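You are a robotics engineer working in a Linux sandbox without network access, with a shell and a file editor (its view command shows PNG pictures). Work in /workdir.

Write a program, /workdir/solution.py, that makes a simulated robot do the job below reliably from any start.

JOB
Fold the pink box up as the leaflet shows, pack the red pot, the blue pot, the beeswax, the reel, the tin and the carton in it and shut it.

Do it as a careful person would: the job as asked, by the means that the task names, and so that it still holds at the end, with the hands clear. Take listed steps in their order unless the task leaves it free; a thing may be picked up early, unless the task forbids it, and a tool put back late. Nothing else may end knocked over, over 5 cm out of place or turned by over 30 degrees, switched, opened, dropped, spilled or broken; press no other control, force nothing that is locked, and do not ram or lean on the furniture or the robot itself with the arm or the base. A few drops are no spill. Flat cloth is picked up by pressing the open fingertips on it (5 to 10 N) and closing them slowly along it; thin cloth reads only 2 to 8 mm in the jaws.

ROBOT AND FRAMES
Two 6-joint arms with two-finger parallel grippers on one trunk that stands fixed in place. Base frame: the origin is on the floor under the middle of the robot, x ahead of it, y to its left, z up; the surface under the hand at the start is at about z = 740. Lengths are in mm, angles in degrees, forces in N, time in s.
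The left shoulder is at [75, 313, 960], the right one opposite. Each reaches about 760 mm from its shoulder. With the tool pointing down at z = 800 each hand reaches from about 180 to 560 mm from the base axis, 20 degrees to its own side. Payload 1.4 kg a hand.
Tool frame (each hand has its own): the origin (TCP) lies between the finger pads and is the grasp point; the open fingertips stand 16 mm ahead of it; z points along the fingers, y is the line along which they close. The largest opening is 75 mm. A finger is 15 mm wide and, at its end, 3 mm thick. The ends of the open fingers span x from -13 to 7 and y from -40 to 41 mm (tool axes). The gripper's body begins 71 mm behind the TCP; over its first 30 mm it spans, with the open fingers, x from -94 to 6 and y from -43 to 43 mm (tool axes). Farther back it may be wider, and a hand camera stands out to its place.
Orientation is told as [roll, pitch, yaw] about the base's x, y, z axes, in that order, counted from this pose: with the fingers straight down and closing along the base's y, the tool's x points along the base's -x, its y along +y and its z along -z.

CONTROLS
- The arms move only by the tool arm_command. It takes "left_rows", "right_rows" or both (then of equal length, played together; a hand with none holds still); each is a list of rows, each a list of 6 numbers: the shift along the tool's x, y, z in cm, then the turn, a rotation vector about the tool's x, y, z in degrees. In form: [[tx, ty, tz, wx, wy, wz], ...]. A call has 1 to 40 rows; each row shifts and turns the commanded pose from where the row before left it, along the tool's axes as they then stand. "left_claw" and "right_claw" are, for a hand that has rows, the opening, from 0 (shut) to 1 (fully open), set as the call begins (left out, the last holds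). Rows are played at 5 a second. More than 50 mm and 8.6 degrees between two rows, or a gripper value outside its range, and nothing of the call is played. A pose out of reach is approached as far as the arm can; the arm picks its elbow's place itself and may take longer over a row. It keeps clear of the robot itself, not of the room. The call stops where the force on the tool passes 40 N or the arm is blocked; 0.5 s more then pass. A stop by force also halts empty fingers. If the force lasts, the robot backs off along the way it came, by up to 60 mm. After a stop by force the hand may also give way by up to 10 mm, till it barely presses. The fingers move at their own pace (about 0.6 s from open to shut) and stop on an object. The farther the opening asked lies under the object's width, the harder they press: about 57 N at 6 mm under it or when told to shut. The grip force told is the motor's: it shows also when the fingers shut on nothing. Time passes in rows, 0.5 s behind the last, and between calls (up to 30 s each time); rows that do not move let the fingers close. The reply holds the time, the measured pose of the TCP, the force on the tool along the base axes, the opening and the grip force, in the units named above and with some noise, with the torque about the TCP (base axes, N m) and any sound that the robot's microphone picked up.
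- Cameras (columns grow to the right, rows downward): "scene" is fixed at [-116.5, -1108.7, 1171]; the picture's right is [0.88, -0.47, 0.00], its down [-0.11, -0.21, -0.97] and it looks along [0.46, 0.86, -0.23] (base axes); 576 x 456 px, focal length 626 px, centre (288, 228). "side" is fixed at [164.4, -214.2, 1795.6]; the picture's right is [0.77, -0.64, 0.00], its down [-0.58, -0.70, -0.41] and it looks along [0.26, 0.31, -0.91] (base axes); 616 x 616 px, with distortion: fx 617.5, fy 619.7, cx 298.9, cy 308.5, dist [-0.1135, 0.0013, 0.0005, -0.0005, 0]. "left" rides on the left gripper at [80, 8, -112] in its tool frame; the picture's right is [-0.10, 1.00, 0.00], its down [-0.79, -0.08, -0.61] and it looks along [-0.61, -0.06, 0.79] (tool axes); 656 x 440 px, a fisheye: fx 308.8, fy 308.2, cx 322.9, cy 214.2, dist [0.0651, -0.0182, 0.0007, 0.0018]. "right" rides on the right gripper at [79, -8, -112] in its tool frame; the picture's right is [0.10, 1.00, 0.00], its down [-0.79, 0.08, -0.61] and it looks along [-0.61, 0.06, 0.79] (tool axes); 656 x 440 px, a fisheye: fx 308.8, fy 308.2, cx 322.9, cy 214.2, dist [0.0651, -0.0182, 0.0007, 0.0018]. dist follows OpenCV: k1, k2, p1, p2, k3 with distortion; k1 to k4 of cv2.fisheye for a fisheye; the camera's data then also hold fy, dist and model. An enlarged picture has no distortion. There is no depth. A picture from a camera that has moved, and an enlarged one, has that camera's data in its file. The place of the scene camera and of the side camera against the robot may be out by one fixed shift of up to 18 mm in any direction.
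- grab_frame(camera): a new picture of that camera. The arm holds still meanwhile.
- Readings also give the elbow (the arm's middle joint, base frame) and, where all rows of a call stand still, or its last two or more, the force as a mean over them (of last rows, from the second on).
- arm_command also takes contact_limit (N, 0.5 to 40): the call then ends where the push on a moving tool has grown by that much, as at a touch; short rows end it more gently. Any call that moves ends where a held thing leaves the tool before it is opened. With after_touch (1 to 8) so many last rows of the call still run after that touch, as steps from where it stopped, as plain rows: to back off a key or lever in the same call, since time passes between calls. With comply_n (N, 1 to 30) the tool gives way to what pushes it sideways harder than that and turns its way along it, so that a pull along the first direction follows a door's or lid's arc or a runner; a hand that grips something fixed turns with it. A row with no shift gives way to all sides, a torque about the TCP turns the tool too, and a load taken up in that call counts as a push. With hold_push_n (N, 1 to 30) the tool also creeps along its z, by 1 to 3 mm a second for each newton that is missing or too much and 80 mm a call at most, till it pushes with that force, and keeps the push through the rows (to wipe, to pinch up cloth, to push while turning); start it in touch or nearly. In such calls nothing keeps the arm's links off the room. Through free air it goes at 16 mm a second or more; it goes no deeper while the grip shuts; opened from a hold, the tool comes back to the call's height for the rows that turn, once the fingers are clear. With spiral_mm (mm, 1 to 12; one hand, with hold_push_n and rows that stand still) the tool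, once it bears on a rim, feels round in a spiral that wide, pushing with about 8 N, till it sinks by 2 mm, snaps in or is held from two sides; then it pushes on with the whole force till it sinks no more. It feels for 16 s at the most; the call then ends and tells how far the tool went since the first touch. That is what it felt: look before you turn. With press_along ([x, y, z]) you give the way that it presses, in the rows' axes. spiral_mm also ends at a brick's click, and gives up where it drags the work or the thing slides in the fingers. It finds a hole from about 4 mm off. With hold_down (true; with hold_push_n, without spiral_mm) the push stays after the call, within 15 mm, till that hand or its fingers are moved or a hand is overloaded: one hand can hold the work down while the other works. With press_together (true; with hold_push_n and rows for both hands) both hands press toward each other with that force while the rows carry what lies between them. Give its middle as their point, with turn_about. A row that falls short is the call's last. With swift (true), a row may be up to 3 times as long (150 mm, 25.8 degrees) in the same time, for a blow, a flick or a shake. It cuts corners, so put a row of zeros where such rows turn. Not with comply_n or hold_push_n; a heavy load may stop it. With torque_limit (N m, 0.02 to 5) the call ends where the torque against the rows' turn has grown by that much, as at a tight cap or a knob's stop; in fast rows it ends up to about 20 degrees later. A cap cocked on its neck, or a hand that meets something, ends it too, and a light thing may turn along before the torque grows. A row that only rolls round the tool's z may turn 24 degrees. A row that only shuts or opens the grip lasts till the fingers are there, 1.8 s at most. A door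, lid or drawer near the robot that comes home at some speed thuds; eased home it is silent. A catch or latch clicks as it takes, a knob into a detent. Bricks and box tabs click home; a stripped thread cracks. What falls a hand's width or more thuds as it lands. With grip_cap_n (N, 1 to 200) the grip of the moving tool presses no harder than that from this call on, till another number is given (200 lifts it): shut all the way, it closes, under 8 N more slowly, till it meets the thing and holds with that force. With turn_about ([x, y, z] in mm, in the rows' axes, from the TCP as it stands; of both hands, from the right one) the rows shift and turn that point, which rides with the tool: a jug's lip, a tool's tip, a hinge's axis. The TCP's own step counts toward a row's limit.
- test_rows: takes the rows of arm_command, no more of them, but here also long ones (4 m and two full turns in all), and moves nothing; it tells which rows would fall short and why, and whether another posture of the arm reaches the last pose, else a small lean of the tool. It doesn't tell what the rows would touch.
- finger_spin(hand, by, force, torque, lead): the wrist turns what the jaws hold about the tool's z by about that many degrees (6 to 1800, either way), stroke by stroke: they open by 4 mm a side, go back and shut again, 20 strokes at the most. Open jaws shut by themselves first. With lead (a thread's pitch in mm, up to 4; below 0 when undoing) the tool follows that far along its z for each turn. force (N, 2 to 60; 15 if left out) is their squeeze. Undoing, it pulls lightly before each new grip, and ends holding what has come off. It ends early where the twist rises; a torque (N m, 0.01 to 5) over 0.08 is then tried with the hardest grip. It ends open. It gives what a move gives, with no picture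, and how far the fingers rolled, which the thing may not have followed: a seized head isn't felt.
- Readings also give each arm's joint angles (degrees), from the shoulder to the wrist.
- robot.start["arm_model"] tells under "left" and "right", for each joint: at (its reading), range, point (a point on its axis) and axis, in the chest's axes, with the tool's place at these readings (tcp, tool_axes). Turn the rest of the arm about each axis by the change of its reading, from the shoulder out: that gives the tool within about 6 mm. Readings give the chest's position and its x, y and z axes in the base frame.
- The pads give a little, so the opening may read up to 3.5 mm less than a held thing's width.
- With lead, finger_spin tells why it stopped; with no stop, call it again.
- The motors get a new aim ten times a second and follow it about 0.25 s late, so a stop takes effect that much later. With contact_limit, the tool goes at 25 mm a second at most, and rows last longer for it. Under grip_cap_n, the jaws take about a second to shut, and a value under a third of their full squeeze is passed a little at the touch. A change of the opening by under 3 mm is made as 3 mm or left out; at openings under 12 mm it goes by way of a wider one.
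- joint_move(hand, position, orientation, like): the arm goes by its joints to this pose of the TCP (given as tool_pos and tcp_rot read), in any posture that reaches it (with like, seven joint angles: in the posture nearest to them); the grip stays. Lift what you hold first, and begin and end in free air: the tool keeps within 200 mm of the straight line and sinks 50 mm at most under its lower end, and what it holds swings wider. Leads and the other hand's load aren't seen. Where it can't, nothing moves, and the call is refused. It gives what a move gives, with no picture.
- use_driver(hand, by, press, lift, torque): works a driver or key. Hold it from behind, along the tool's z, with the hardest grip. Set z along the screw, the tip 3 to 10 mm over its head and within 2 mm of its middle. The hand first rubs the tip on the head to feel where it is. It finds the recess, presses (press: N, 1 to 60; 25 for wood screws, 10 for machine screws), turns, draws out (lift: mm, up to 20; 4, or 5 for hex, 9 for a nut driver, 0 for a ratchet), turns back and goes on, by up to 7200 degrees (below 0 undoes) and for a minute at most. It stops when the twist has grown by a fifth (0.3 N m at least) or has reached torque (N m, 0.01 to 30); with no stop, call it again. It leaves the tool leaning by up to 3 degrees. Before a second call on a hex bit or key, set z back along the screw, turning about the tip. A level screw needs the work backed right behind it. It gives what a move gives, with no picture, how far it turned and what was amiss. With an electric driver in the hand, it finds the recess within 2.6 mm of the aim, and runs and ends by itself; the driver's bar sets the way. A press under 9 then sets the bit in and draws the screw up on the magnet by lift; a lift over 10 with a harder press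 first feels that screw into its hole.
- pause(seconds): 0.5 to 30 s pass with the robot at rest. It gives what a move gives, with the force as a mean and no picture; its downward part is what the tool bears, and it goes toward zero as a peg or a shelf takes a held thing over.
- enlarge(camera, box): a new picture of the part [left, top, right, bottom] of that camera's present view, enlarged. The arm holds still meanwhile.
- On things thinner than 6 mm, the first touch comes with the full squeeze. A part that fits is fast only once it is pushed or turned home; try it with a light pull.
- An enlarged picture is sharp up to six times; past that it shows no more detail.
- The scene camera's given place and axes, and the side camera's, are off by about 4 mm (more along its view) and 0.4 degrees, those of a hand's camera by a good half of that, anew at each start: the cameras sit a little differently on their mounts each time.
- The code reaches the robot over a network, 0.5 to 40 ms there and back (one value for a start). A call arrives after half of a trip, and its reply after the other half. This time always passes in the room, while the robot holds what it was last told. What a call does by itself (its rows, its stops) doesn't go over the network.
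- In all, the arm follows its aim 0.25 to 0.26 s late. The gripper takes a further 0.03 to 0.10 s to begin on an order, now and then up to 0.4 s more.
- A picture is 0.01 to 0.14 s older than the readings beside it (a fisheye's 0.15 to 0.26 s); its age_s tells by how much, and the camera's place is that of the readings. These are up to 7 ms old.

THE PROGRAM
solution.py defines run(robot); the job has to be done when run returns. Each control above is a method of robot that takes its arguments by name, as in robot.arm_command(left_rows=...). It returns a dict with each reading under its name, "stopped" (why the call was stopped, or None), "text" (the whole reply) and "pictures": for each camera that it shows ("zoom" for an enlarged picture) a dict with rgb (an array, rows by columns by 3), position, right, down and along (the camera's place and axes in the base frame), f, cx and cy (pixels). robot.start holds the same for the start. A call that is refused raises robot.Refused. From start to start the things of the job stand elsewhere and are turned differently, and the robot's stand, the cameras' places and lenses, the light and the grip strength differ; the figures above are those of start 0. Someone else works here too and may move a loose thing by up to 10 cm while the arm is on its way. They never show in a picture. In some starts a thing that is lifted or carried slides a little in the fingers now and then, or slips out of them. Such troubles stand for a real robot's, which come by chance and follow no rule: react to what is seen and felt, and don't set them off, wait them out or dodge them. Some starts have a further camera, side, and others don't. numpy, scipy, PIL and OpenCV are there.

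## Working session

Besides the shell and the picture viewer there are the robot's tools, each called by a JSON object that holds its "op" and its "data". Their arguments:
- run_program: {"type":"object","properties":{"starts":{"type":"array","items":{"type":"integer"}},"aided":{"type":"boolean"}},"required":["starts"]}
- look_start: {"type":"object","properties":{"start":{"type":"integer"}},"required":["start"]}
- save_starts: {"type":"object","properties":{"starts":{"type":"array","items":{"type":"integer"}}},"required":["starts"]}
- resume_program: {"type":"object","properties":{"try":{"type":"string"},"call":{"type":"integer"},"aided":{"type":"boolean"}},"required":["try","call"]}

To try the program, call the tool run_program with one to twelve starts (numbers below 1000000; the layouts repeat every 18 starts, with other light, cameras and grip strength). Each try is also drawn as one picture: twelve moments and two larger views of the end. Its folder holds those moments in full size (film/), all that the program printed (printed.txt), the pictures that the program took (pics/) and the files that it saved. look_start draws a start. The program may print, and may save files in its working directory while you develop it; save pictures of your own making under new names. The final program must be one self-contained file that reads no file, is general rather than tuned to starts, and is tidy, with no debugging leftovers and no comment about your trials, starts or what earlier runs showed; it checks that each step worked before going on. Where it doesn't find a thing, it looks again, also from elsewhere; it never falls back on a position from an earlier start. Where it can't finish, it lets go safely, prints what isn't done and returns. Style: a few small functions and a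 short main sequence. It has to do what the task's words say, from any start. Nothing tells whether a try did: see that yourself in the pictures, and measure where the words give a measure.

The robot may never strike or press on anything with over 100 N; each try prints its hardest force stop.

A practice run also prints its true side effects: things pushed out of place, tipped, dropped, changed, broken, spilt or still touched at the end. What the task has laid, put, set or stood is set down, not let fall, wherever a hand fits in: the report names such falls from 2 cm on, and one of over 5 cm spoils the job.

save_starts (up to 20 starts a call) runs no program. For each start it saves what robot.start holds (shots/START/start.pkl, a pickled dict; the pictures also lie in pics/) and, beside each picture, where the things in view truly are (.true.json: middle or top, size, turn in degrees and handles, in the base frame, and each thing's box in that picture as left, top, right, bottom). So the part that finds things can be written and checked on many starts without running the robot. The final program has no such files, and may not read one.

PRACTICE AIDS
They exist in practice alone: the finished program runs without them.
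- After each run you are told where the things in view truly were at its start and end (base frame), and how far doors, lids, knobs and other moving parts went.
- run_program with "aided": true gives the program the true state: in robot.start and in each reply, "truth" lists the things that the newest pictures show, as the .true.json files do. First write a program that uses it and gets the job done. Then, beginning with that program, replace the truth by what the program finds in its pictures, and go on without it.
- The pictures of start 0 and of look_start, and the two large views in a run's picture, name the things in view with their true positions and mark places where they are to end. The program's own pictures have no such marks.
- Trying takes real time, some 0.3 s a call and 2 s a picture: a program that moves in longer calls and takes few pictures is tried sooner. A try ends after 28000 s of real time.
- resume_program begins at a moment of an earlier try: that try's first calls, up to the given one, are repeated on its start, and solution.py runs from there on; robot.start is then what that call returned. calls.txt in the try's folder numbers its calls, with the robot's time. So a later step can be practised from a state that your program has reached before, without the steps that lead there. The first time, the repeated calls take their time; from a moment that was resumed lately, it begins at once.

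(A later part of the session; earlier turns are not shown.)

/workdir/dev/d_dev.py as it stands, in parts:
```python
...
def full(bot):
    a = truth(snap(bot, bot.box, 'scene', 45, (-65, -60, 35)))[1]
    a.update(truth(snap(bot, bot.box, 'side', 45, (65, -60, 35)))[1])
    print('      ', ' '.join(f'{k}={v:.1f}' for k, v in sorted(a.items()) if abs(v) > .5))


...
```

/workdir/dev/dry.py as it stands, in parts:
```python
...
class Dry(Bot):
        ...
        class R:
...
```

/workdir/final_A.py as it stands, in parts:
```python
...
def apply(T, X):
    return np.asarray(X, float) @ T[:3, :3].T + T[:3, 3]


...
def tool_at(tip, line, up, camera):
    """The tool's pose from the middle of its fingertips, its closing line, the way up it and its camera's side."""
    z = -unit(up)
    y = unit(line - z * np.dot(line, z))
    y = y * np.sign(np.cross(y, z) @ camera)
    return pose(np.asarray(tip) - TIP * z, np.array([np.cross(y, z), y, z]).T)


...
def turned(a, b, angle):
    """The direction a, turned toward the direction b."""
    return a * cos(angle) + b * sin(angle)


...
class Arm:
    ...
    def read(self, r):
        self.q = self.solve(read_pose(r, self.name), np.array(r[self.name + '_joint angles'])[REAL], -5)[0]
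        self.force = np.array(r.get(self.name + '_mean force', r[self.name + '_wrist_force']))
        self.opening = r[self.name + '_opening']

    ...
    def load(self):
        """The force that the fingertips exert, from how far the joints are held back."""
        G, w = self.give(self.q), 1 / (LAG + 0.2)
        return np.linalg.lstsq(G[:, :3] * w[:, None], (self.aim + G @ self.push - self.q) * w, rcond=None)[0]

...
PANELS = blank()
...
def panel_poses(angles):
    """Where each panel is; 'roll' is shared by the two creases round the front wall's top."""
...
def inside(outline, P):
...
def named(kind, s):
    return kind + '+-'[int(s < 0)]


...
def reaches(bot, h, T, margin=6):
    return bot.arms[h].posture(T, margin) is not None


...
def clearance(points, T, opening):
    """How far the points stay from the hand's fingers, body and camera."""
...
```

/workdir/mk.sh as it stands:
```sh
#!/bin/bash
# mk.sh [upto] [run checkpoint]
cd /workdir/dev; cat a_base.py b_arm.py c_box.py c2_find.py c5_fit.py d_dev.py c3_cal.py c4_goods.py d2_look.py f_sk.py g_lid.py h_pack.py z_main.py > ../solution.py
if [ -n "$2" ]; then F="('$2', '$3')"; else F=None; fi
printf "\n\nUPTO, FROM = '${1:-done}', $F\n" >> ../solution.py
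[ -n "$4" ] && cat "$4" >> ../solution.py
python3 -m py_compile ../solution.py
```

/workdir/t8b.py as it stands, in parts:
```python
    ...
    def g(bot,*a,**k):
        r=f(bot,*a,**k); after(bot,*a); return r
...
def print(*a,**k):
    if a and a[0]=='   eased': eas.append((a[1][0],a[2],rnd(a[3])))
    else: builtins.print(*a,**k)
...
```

View /workdir/pics/m1.png

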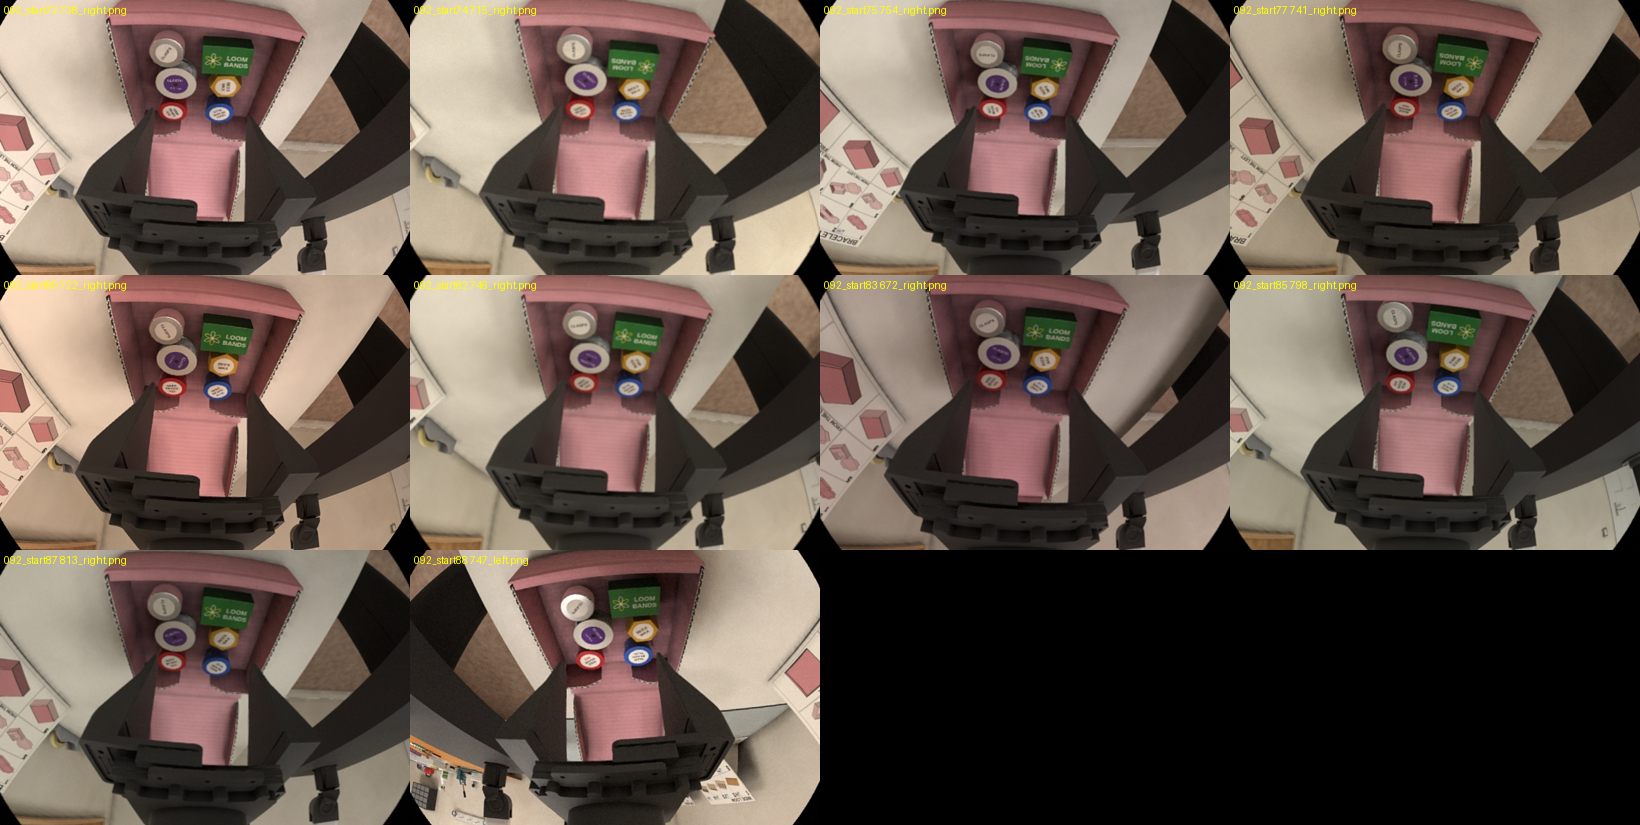

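```bash
cd /workdir && awk '/CHECKPOINT tray/,/CHECKPOINT open/' runs/091_start68/log.txt | cut -c1-220; awk '/CHECKPOINT packed/,/CHECKPOINT done/' runs/091_start68/log.txt | cut -c1-220 | head -12; grep -h "back=.*lid=.*/" runs/091_start*/log.txt | cut -c1-120 | awk 'NR%9==0'
```

```text
CHECKPOINT tray 382 t=726
hold r (-1,140,2) d(-1,-2,-1) e(-3,3,-2) F(1,3,-18) o0 | [383, -39, 741, -1] side+=89.2
   look 55 t=740 wrong=0.017 (386,-35,-1) (383,-39,742,-1,0) wing+=1.7/0 wing-=1.4/0
landed l (92,235,1) d(-1,-0,-0) e(-1,2,-1) F(1,1,-9) o58 | [383, -39, 742, -1] 
closed l (92,233,1) d(5,-2,0) e(-5,-13,-4) F(-3,0,-7) o45 | [383, -39, 742, -1] 
pry l (90,233,-1) d(3,-3,-3) e(-4,-9,-3) F(-4,1,-20) o42 | [383, -38, 742, -1] 
rolled 15 l (85,234,5) d(0,-1,-4) e(1,-3,-3) F(-3,2,-17) o41 | [383, -38, 742, -1] wing+=20.6
rolled 29 l (72,234,2) d(-11,-1,-11) e(-6,17,-3) F(-1,-0,-10) o7 | [383, -38, 742, -1] wing+=6.1
   look 56 t=762 wrong=0.014 (388,-33,-1) (383,-38,742,-1,0) wing+=8.4/6 wing-=1.5/0
landed l (90,235,1) d(-2,-0,0) e(-0,2,-2) F(4,-1,-9) o59 | [383, -38, 742, -1] 
closed l (92,233,1) d(5,-2,-0) e(-2,-11,-3) F(-4,1,-9) o47 | [383, -38, 742, -1] 
pry l (89,233,-2) d(3,-2,-4) e(-2,-9,-3) F(-3,1,-19) o43 | [383, -38, 742, -1] 
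rolled 15 l (87,234,5) d(4,-1,-4) e(-0,-12,-2) F(-3,-0,-13) o36 | [383, -38, 742, -1] wing+=26.6
rolled 29 l (84,233,9) d(5,-2,-2) e(-6,-14,-5) F(-7,1,-9) o36 | [383, -38, 742, -1] wing+=36.9
rolled 44 l (80,234,12) d(4,-2,-3) e(-6,-10,-3) F(-5,-0,-10) o32 | [383, -38, 742, -1] wing+=51.3
   look 57 t=787 wrong=0.016 (388,-33,-1) (383,-38,742,-1,0) wing+=20.6/18 wing-=1.4/0
at l (71,236,5) d(-1,1,-1) e(3,-0,2) F(-4,-0,0) o75 | [383, -38, 742, -1] wing+=20.2
  track (-2,-0,0) l (67,236,13) d(-1,1,-2) e(4,2,3) F(-6,-0,3) o75 | [383, -38, 742, -1] wing+=32.3
  track (-3,-0,1) l (60,236,20) d(1,1,-4) e(-1,-2,2) F(-6,0,2) o75 | [383, -38, 742, -1] wing+=48.1
  track (-4,-0,2) l (46,237,30) d(-0,2,-0) e(4,-2,5) F(-8,1,2) o75 | [385, -37, 741, 0] wing+=67.9
  track (-5,-0,2) l (30,237,32) d(-3,2,-1) e(5,4,5) F(-5,-0,2) o75 | [385, -37, 742, 0] wing+=91.0
  track (-5,-0,1) l (22,239,31) d(-2,4,-0) e(10,1,8) F(-7,-1,2) o75 | [386, -37, 741, 1] wing+=100.6
  track (-5,-1,0) l (17,238,29) d(-1,3,1) e(7,-3,6) F(-6,-3,1) o75 | [386, -37, 742, 1] wing+=110.7
  track (-5,-2,-1) l (7,238,23) d(-5,3,0) e(8,7,7) F(-7,-0,-1) o75 | [386, -37, 742, 1] wing+=133.5
f=12 l (-5,239,6) d(-11,4,-6) e(16,20,4) F(-3,0,-15) o75 | [386, -37, 742, 1] wing+=172.0
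   look 58 t=806 wrong=0.033 (390,-31,1) (386,-37,742,1,0) wing+=96.1/96 wing-=-1.7/0
landed l (-97,237,1) d(-3,1,0) e(4,5,3) F(-2,1,-8) o56 | [386, -37, 742, 1] wing+=95.7
closed l (-95,238,0) d(-7,3,-1) e(10,11,1) F(4,1,-13) o44 | [386, -36, 742, 1] 
pry l (-93,238,-1) d(-6,2,-2) e(11,14,-1) F(3,2,-21) o40 | [386, -36, 742, 1] 
rolled 15 l (-91,238,6) d(-6,2,-2) e(11,11,-5) F(2,1,-21) o39 | [386, -36, 742, 1] wing-=19.7
rolled 29 l (-80,238,4) d(2,3,-9) e(7,-1,-10) F(1,-1,-18) o16 | [386, -36, 742, 1] wing-=7.3
   look 59 t=829 wrong=0.020 (391,-31,1) (387,-36,742,1,0) wing+=95.7/96 wing-=8.2/7
landed l (-96,237,0) d(-3,2,0) e(3,6,4) F(-1,1,-8) o59 | [387, -36, 742, 1] 
closed l (-95,238,0) d(-8,3,-1) e(11,13,2) F(5,1,-12) o47 | [387, -36, 742, 1] 
pry l (-93,238,-1) d(-7,3,-2) e(12,14,0) F(3,1,-20) o40 | [387, -36, 742, 1] wing-=9.2
rolled 15 l (-91,238,6) d(-8,3,-2) e(14,21,-4) F(0,2,-19) o37 | [387, -36, 742, 1] wing-=29.0
rolled 29 l (-87,238,10) d(-8,3,-3) e(16,17,-7) F(3,2,-21) o36 | [387, -36, 742, 1] wing-=44.2
rolled 44 l (-82,239,13) d(-6,4,-3) e(17,17,-11) F(4,1,-20) o36 | [387, -36, 742, 1] wing-=61.6
   look 60 t=854 wrong=0.017 (391,-31,1) (387,-36,742,1,0) wing+=95.8/96 wing-=26.2/27
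at l (-69,235,12) d(2,-1,-1) e(2,-3,-4) F(3,-0,-1) o75 | [387, -36, 742, 1] wing-=27.6
  track (1,-0,0) l (-68,234,17) d(1,-1,-1) e(2,-2,-2) F(1,-0,1) o75 | [387, -36, 742, 1] wing-=32.4
  track (3,0,-0) l (-61,235,22) d(-2,-0,-2) e(-0,3,-3) F(6,-1,-0) o75 | [387, -36, 742, 1] wing-=48.5
  track (3,0,1) l (-51,236,28) d(-4,1,-2) e(4,9,-2) F(6,-1,-0) o75 | [385, -35, 742, 0] wing-=61.8
  track (4,0,1) l (-33,237,33) d(1,1,0) e(4,3,-4) F(6,-1,1) o75 | [385, -35, 742, 0] wing-=87.7
  track (4,-0,-1) l (-25,237,32) d(-1,1,1) e(4,1,-2) F(7,-2,-2) o75 | [385, -35, 742, 0] wing-=100.9
  track (5,-0,-3) l (-14,236,28) d(3,1,1) e(4,-4,-1) F(7,-1,-2) o75 | [385, -35, 742, 0] wing-=121.6
  track (4,-1,-5) l (-6,235,21) d(7,0,-2) e(3,-14,-4) F(5,-2,-3) o75 | [385, -35, 742, 0] wing-=143.7
f=12 l (-1,236,7) d(5,1,-5) e(4,-10,-5) F(3,0,-10) o75 | [385, -35, 742, 0] wing-=172.0
   look 61 t=873 wrong=0.020 (390,-30,0) (385,-35,742,0,0) wing+=95.8/96 wing-=93.6/94
CHECKPOINT wings 469 t=873
landed l (-16,305,0) d(-2,0,0) e(4,3,-1) F(1,1,-8) o57 | [385, -35, 742, 0] wing-=93.7
closed l (-16,303,0) d(-2,4,-0) e(4,2,-3) F(2,-3,-7) o45 | [385, -35, 742, 0] 
pry l (-16,301,-1) d(-2,3,-3) e(4,3,0) F(-1,-2,-18) o39 | [385, -35, 742, 0] 
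rolled 13 l (-16,299,5) d(-2,4,-2) e(9,10,3) F(1,-2,-22) o38 | [385, -35, 742, 0] flap=17.6
rolled 25 l (-16,296,8) d(-2,3,-3) e(6,7,3) F(1,-1,-20) o37 | [385, -35, 742, 0] flap=29.9
rolled 38 l (-16,293,12) d(-2,3,-2) e(8,1,6) F(4,-4,-21) o35 | [385, -35, 742, 0] flap=43.0
   look 62 t=904 wrong=0.012 (389,-32,0) (385,-35,742,0,0) flap=15.8/16
at l (-16,283,3) d(-1,-1,-2) e(1,3,1) F(1,-1,-2) o75 | [385, -35, 742, 0] flap=16.5
  track (0,-2,0) l (-15,277,15) d(-1,-2,-1) e(-3,3,3) F(0,-2,3) o75 | [385, -35, 742, 0] flap=30.1
  track (0,-3,0) l (-15,272,23) d(-0,3,-1) e(4,2,4) F(-1,-3,3) o75 | [385, -35, 742, 0] flap=40.7
  track (-0,-4,1) l (-15,259,30) d(-1,1,0) e(7,3,-0) F(1,-3,2) o75 | [385, -35, 742, 0] flap=66.7
  track (0,-4,-0) l (-15,242,32) d(-1,-2,-0) e(-1,-1,0) F(2,-3,1) o75 | [385, -35, 742, 0] flap=92.1
  track (0,-4,-1) l (-15,233,30) d(-1,-2,-0) e(-2,0,-0) F(2,-4,-2) o75 | [385, -35, 742, 0] flap=109.7
   look 63 t=918 wrong=0.014 (388,-32,0) (385,-35,742,0,0) flap=54.8/54
CHECKPOINT edges 497 t=928
   tin 0.98 [561.5  41.5] 0 was [562.5  42.5] (array([561.3,  42.6, 749. ]), 65.0, 0)
took tin left 153 25 l (178,70,5) d(2,-2,-0) e(-5,-1,0) F(3,-2,-1) o34 | [385, -35, 742, 0] 
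down True l (-2,-142,6) d(-1,-1,1) e(-3,3,3) F(0,1,-3) o34 | [385, -35, 742, 0] 
   look 65 t=962 wrong=0.019 (387,-31,0) (385,-35,742,0,0) 
CHECKPOINT gathered 512 t=962
gripped r (-2,-80,24) d(-3,-1,-3) e(-3,4,0) F(-1,-1,-7) o9 | [385, -34, 741, 0] 
flap held l (-3,292,13) d(-3,-0,-2) e(-3,4,1) F(1,0,-2) o2 | [385, -34, 741, 0] flap=53.7
lifted l (-0,168,197) d(-0,5,-1) e(12,0,-4) F(3,-4,2) o2 | [386, -33, 743, 0] flap=45.8 lid=12.5
freed l (1,298,126) d(1,0,-0) e(1,-3,-3) F(-3,1,2) o26 | [385, -33, 741, 0] flap=54.5
   look 66 t=996 wrong=0.017 (388,-29,-0) (385,-33,741,0,0) back=16.5/-0 lid=-1.1/-0
gripped r (-1,-79,25) d(-2,-1,-2) e(-4,1,-1) F(-0,-1,-10) o9 | [385, -32, 741, 0] inner=91.9 top=88.7
upright l (0,58,114) d(0,1,-3) e(5,3,3) F(3,-3,0) o0 r (-1,-79,25) d(-2,-1,-2) e(-3,2,-2) F(0,-0,-8) o9 | [386, -32, 742, 0] lid=19.1
   look 67 t=1034 wrong=0.016 (388,-28,-0) (386,-32,741,0,0) back=36.4/-0 lid=3.0/19
CHECKPOINT open 542 t=1034
CHECKPOINT packed 632 t=1203
gripped r (-1,-78,27) d(-1,-0,1) e(-5,-1,0) F(-0,-1,-10) o9 | [386, -30, 741, 0] inner=93.8
upright l (1,57,115) d(1,0,-2) e(2,0,4) F(3,-3,0) o0 r (-1,-79,28) d(-1,-0,1) e(-4,-1,0) F(1,-1,-10) o9 | [386, -30, 741, 0] lid=21.1
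clamp l (-2,78,72) d(-2,-2,-1) e(-6,0,-3) F(-0,-1,-2) o75 r (-2,-87,29) d(-2,-2,-1) e(-7,3,-0) F(-1,2,-2) o0 | [386, -35, 741, 0] back=90.5 lid=24.0
clamp l (-3,72,66) d(-3,-1,-1) e(-7,4,-4) F(1,-2,-3) o75 r (-2,-87,29) d(-2,-2,-1) e(-7,2,-0) F(-0,2,-1) o0 | [386, -34, 741, 0] lid=30.2
clamp l (-2,59,65) d(-1,-2,-2) e(-3,3,-4) F(0,-1,0) o75 r (-2,-87,29) d(-2,-1,-1) e(-7,5,-3) F(-1,2,-2) o0 | [387, -34, 741, 0] lid=47.4
clamp l (-0,50,65) d(-0,-4,1) e(-12,-3,-4) F(1,-3,-1) o75 r (-3,-85,29) d(-3,0,-1) e(-6,6,-2) F(0,3,-2) o0 | [387, -33, 741, -1] lid=56.0
clamp l (0,47,61) d(0,-5,0) e(-12,-1,-5) F(3,-4,-2) o75 r (-3,-85,29) d(-3,0,-1) e(-6,6,-2) F(1,2,-1) o0 | [387, -33, 741, -1] lid=62.1
  steer 2 l (0,47,59) d(0,0,-2) e(-0,1,-1) F(2,-2,-2) o75 r (-2,-92,29) d(-2,-1,-1) e(-2,3,1) F(3,0,-1) o0 | [387, -33, 741, -1] lid=64.5
  steer 2 l (0,47,59) d(0,-0,-2) e(3,2,3) F(0,-1,-1) o75 r (3,-105,96) d(3,1,-1) e(2,-4,7) F(-3,0,0) o0 | [387, -34, 741, -1] 
  steer 2 l (-1,46,59) d(-1,-1,-1) e(3,3,0) F(3,-1,0) o75 r (-1,-91,95) d(-1,3,1) e(4,2,-1) F(2,2,-0) o0 | [386, -35, 741, -1] flap=56.3
  steer 2 l (-1,47,59) d(-1,-1,-1) e(2,2,0) F(0,-0,1) o75 r (-0,-85,88) d(-0,-0,-3) e(0,1,3) F(-1,-1,0) o0 | [386, -35, 741, 0] flap=71.5
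   look 87 t=1172 wrong=0.027 (379,-34,-5) (378,-31,741,-5,0) back=14.1/-0 lid=1.6/-0
   look 64 t=961 wrong=0.022 (385,-31,-2) (376,-30,741,-2,0) back=34.4/-0 lid=7.0/18
   look 86 t=1216 wrong=0.018 (375,-36,-0) (386,-34,741,-1,0) back=31.5/-0 lid=8.2/19
   look 81 t=1141 wrong=0.024 (390,-28,0) (381,-26,741,1,0) back=33.6/36 lid=6.9/5
   look 75 t=1165 wrong=0.025 (371,-41,-4) (382,-37,741,-3,0) back=37.6/36 lid=4.0/6
   look 76 t=1187 wrong=0.031 (391,-41,0) (391,-39,741,1,0) back=39.0/36 lid=-0.3/2
   look 81 t=1154 wrong=0.018 (376,-40,-6) (383,-37,741,-6,0) back=38.7/36 lid=0.2/18
   look 71 t=1109 wrong=0.018 (374,-49,-4) (376,-51,741,-3,0) back=37.8/36 lid=0.0/17
   look 69 t=1063 wrong=0.019 (389,-30,-0) (386,-32,741,0,0) back=29.9/36 lid=11.6/19
   look 79 t=1201 wrong=0.021 (384,-31,-3) (391,-28,741,-3,0) back=36.5/36 lid=3.4/20
   look 72 t=1114 wrong=0.023 (376,-23,-2) (383,-24,741,-2,0) back=33.7/35 lid=2.7/2
```

```bash
cd /workdir && cat t4.py | head -60; cat dev/dry.py | head -60; python3 - <<'EOF'
import pickle
n,start,arms,state,things=pickle.load(open('runs/091_start68/ck_tray.pkl','rb'))
print(n); a=arms['left']; print(a['lo'],a['hi'],a['points'],a['q0'])
EOF
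```

```text
exec(open('/workdir/dev/dry.py').read())
import time
def sight_good(bot,good,clasp):
    park(bot,other(clasp.h))
    T=[T for T in (clasp.at(good.spot,90,35),clasp.at(good.spot,55,35),clasp.at(good.spot,40,110)) if reaches(bot,clasp.h,T,3.5)]
    reach(bot,clasp.h,T[0],75); return True
def carry(bot,good,clasp,goal,toward,floor):
    at, to = lambda *z: clasp.at(good.spot, *z), lambda z,b=0: clasp.at(goal, z, b, toward)
    move(bot,clasp.h,[at(10,45),at(0,0),at(CARRY,0)],clasp.width); move(bot,clasp.h,ferry(bot,clasp.h,to(CARRY))+[to(0),to(CARRY),to(CARRY,35)])
    if not floor: print(f'{good.name[:4]}:{clasp.h[0]}{clasp.lean}{rnd(goal)}',end=' ')
    good.spot=goal; good.yaw+=toward-clasp.toward; return True
def report(bot,tag,*a):
    if tag=='drawn': print('DRAWN',end=' ')
def spot_good(*a): return True
SV=pickle.load(open('/tmp/startviews.pkl','rb'))
for n in map(int,sys.argv[1:]):
    t0=time.time(); b=Dry(n); T=things(n); print(n,end=': ')
    s=np.arange(-460,461,12.); b.spots=np.dstack(np.meshgrid(450+s,s,indexing='ij')).reshape(-1,2)
    foot=T['teal peg bar']['centre'][0]+250 if 'teal peg bar' in T else 686
    b.room=np.minimum(np.minimum(foot-b.spots[:,0],b.spots[:,0]-410),np.minimum(b.spots[:,1]+420,420-b.spots[:,1]))
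    way=np.sign(b.box[0,0]); b.home=flat_pose(385, -40 * way, 90 - 90 * way)
    print(f'foot {foot:.0f} home {b.home[0,3]:.0f}',end=' ')
    b.test('cal',lambda b:[stand(b,s,np.clip(0.6 * apply(b.box, [0, 70, 0])[1] - 15, -130, 130)) for s in SIGHTS]+[stand(b,s) for s in SURVEYS])
    b.test('clear',clear_table); b.test('drag',drag,b.home)
    b.angles.update({k:90 for k in ('side+','side-','fear+','fear-','bear+','bear-','front','wing+','wing-')},roll=180,flap=50)
    b.test('gather',gather); b.angles.update(back=47,lid=8)
    b.test('pack',lambda b:[pack(b,g) for g in b.goods]); print(f'{time.time()-t0:.0f}s')
"""Kinematics-only run."""
exec(open('/workdir/dev/off.py').read())
def report(*a): pass
def checkpoint(*a): pass
def keep(*a,**k): pass
def look(bot,h,v,names,side=None):
    lean, side = (18, own(bot, h)) if side is None else (8, side)
    reach(bot, h, finger(bot, np.array([0, v, 95]), np.cross(UP, side), turned(UP, side, lean), side), 75, hold=1)
class Dry(Bot):
    def __init__(s,n=7,box=None,**angles):
        class R:
            start=globals()['start'](n)
            def pause(**k): return s.reply
        Bot.__init__(s,R)
        t=things(n); s.box=flat_pose(*(box or (*t['pink box']['centre'][:2],t['pink box']['yaw'])))
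        s.angles=dict(dict.fromkeys([*NAMES,'roll'],0.0),**angles); s.goods=goods()
        for g in s.goods: g.spot,g.yaw=np.array(t[g.name]['centre'][:2]),t[g.name]['yaw']
        way=np.sign(s.box[0,0]); s.back,s.front=HANDS[::int(way)]
        s.reset()
    def take(s,r): pass
    def reset(s): s.worst=dict(margin=99,plate=999,hands=999,off=0,rows=0,table=999)
    def play(s,paths,hold=0,**o):
        paths=s.split(paths)
        for h,p in paths.items():
            a=s.arms[h]
            if h+'_claw' in o: a.opening=max(o[h+'_claw']*75, 45 if o.get('grip_cap_n',200)<15 else 0)
            rows=a.rows(p)[0]
            big=max(max(np.linalg.norm(r[:3])/5,np.linalg.norm(r[3:])/8.6) for r in rows)
            if big>1: print('ROW TOO LONG',big)
        for i in range(len(p)):
            for h,p in paths.items():
                a=s.arms[h]; a.aim,a.push=p[i]; a.q=a.aim.copy()
                q=a.q+a.offset; qc=q+a.give(q)@a.push
                w=s.worst
                w['margin']=min(w['margin'],np.minimum(qc-a.lo,a.hi-qc).min())
                w['plate']=min(w['plate'],plate_gap(body(a,q,a.opening)),plate_gap(body(a,qc,a.opening)))
                w['off']=max(w['off'],gap(a.chain(qc)[0],a.chain(q)[0])[0])
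                S=body(a,q,a.opening); w['table']=min(w['table'],(S[:,2]-S[:,3]).min()-TABLE)
            L,R=[body(a,a.q,a.opening) for a in s.arms.values()]
            w['hands']=min(w['hands'],(np.linalg.norm(L[:,None,:3]-R[None,:,:3],axis=2)-L[:,None,3]-R[None,:,3]).min())
            w['rows']+=1
        return True
    def anchor(s,h): pass
    def test(s,tag,f,*a,**k):
        s.reset()
        try: f(s,*a,**k)
        except Failed as e: print('  FAILED',e)
        print(tag,' '.join(f'{k}={v:.0f}' for k,v in s.worst.items()),end=' | ')
382
[-148.  -88.    2.  -88.    2. -118.] [173. 118. 175.  88. 178. 118.] [[  60.   299.9  919. ]
 [  75.   286.7  959.9]
 [ 117.   249.6 1217.9]
 [ 303.4   85.2 1260.9]
 [ 333.4   58.7 1187.1]
 [ 304.1   84.9 1151.6]] [41.42 12.25 81.7  85.67 90.37 41.28]
```

```bash
cd /workdir && cat dev/off.py && ./mk.sh done && cat > w1.py <<'EOF'
exec(open('/workdir/dev/dry.py').read())
b=Dry(7,box=(385,-40,0),**{k:90 for k in ('side+','side-','fear+','fear-','bear+','bear-','front')},roll=180,back=36,lid=3)
def surf(names,angles):
    P=panel_poses(angles); out=[]
    for n in names:
        o=np.array(PANELS[n][3]); g=np.mgrid[-120:121:4,80:330:4].reshape(2,-1).T.astype(float); g=g[inside(o,g)]
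        out.append(apply(b.box@P[n],np.c_[g,np.full(len(g),1.5)]))
    return np.vstack(out)
def on(name,spot,up,cam,t,lift=0):
    T=panel_poses({**b.angles,name:t})[name]; R=T[:3,:3]
    return b.box@tool_at(apply(T,[*spot,1.5])+lift*R@up,R[:,2],R@up,R@cam)
h=b.back; S=surf(['lid','flap'],b.angles)
ts=np.arange(0,171,10)
print(' '*26,' '.join(f'{t:3d}' for t in ts))
for s in (1,-1):
  for c in (1,-1):
    for a in (0,15,30,45,60):
        up=turned(V,s*U,a); cam=c*turned(s*U,-V,a); row=[]
        for t in ts:
            T=on(named('wing',s),(s*97,247),up,cam,t)
            ok=reaches(b,h,T,4); ok2=reaches(b,h,on(named('wing',s),(s*97,247),up,cam,t,45),4)
            row.append(f'{clearance(S,T,3):3.0f}' if ok and ok2 else '  o' if ok else '  .')
        print(f'{"far " if s>0 else "near"} cam {"out" if c>0 else "in "} a={a:2d}'.ljust(26),' '.join(row))
S=surf(['lid'],b.angles)
for c in (1,-1):
    for a in (-15,0,15,30,45,60):
        up=turned(V,-U,a); cam=c*turned(-U,-V,a); row=[]
        for t in ts:
            T=on('flap',(0,300),up,cam,t); ok=reaches(b,h,T,4)
            row.append(f'{clearance(S,T,3):3.0f}' if ok else '  .')
        print(f'flap cam {"near" if c>0 else "far "} a={a:2d}'.ljust(26),' '.join(row))
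EOF
python3 w1.py; cp final_A.py solution.py
```

```text
import pickle, json, sys, glob, builtins, os
os.chdir('/tmp')
exec(open('/workdir/solution.py').read())
print = builtins.print
def start(n): return pickle.load(open(f'/workdir/shots/{n}/start.pkl','rb'))
def things(n):
    out={}
    for f in glob.glob(f'/workdir/shots/{n}/pics/*.true.json'):
        d=json.load(open(f))
        for t in (d if isinstance(d,list) else d.get('things',d)): out.setdefault(t['name'],t)
    return out
def kept(run,tag=''):
    return [dict(pickle.load(open(f,'rb')),file=f) for f in sorted(glob.glob(f'/workdir/runs/{run}/k[0-9]*{tag}.pkl'))]
def offbot(s):
    class R: start=s
    return Bot(R)
def hand_points(w=0):
    P=[]
    for s in (1,-1):
        for x,t,z in ((5.5,1.7,16),(-5.5,1.7,16),(6,5,0),(-15,5,0),(6,6.5,-10),(-26,6.5,-10),(6,15,-34),(-48,15,-34),(6,24,-52),(-94,10,-55)):
            P.append((x,s*(w/2+t),z))
        P+=[(x,s*43,z) for x in (8,-94,-45) for z in (-71,-88)]
    P+=[(-44+29*np.cos(a),29*np.sin(a),z) for a in np.arange(8)*np.pi/4 for z in (-110,-150,-195)]
    P+=[(88+a,b,-118+c) for a in (-16,16) for b in (-22,22) for c in (-16,16)]
    return np.array(P,float)
def body(arm,q,w=0):
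    """points with radii"""
    T,p,x=arm.chain(q)
    H=apply(T,hand_points(w))
    S=[(p[2]+t*(p[3]-p[2]),32) for t in np.linspace(0,1,7)]+[(p[4],35),(p[3],38)]
    return np.vstack([np.c_[H,np.zeros(len(H))],[[*a,r] for a,r in S]])
def plate_gap(S):
    d=np.c_[S[:,0]-170, np.abs(S[:,1])-425, np.maximum(S[:,2]-885,0*S[:,2]-1e3)]
    out=np.linalg.norm(np.maximum(d,0),axis=1)+np.minimum(d.max(1),0)
    return (out-S[:,3]).min()
                             0  10  20  30  40  50  60  70  80  90 100 110 120 130 140 150 160 170
far  cam out a= 0            .   .   .   .   .   .   . -11 -11 -11 -11 -11 -13 -14 -16 -17 -18 -19
far  cam out a=15            .   .   .   .   .   .  -6  -7  -7  -7  -7  -8 -10 -12 -14 -16 -19 -22
far  cam out a=30            .   .   .   .   .   .   .  12  10   7   4   0  -2  -5  -8 -10 -14 -19
far  cam out a=45            .   .   .   .   .   .   .   o  20  20  17  15  12   8   3  -2  -8 -20
far  cam out a=60            .   .   .   .   .   .   .   .   o  21  17  16  13  11   9   6  -3 -20
far  cam in  a= 0           18  18  18  18  18  18  18  18  18  18  12   7   o   .   .   .   .   .
far  cam in  a=15            .   .   .   .   o   o  16  16  16  16  13  12  10   o   .   .   .   .
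far  cam in  a=30            .   .   .   .   .   .   .   o  15  15  13  12  10   8   7   .   .   .
far  cam in  a=45            .   .   .   .   .   .   .   .   o  15  13  12  10   9   7   5   .   .
far  cam in  a=60            .   .   .   .   .   .   .   .   .  17  15  12  11   9   7   6   2   .
near cam out a= 0          -20 -20 -21 -19 -16 -14 -13 -11 -11 -11 -11 -11 -13   .   .   .   .   .
near cam out a=15            2   1   1  -0  -2  -4  -6  -7  -7  -7  -7  -8 -10   .   .   .   .   .
near cam out a=30           14  14  14  14  14  14  14  12  10   7   4   0   .   .   .   .   .   .
near cam out a=45            .   .   .  20  20  20  20  20  20  20  17   .   .   .   .   .   .   .
near cam out a=60            .   .   .   .  21  21  21  21   o   .   .   .   .   .   .   .   .   .
near cam in  a= 0            .   .   .   .   .   .   o  18  18  18  12   7   2  -2  -6 -10 -14 -20
near cam in  a=15            .   .   .   .   o  16  16  16  16  16  13  12  10   8   3  -3 -10 -19
near cam in  a=30            .   .   .  15  15  15  15  15  15  15  13  12  10   8   7   o   o   o
near cam in  a=45            .   .   .  15  15  15  15  15  15  15  13  12  10   o   .   .   .   .
near cam in  a=60            .   .   .  17  17  17  17  17  17  17  15   o   o   .   .   .   .   .
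flap cam near a=-15         17  17  17  17  17  16   .   .   .   .   .   .   .   .   .   .   .   .
flap cam near a= 0          20  20  20  20  19  19  18  18  18   .   .   .   .   .   .   .   .   .
flap cam near a=15          15  15  15  15  14  14  14  14  13  13  11   .   .   .   .   .   .   .
flap cam near a=30          13  13  13  13  13  12  12  12  11  11   9   7   6   .   .   .   .   .
flap cam near a=45          11  11  11  11  11  11  10  10  10   9   8   7   6   4   .   .   .   .
flap cam near a=60          11  11  11  10  10  10  10   9   9   8   8   7   5   4   .   .   .   .
flap cam far  a=-15          .   .   .   .   .   .   .   .   .   .   .   .   .   .   .   .   .   .
flap cam far  a= 0           .   .   .   .   .   .   .   .   .   .   .   .   .   .   .   .   .   .
flap cam far  a=15           .   .   .   .   .   .   .   .   .   .   .   .   .   .   .   .   .   .
flap cam far  a=30           .   .   .   .   .   .   .   .   .   .   .   .   .   .   .   .   .   .
flap cam far  a=45           .   .   .   .   .   .   .   .   .   .   .   .   .   .   .   .   .   .
flap cam far  a=60           .   .   .   .   .   .   .   .   .   .   .   .   .   .   .   .   .   .
```

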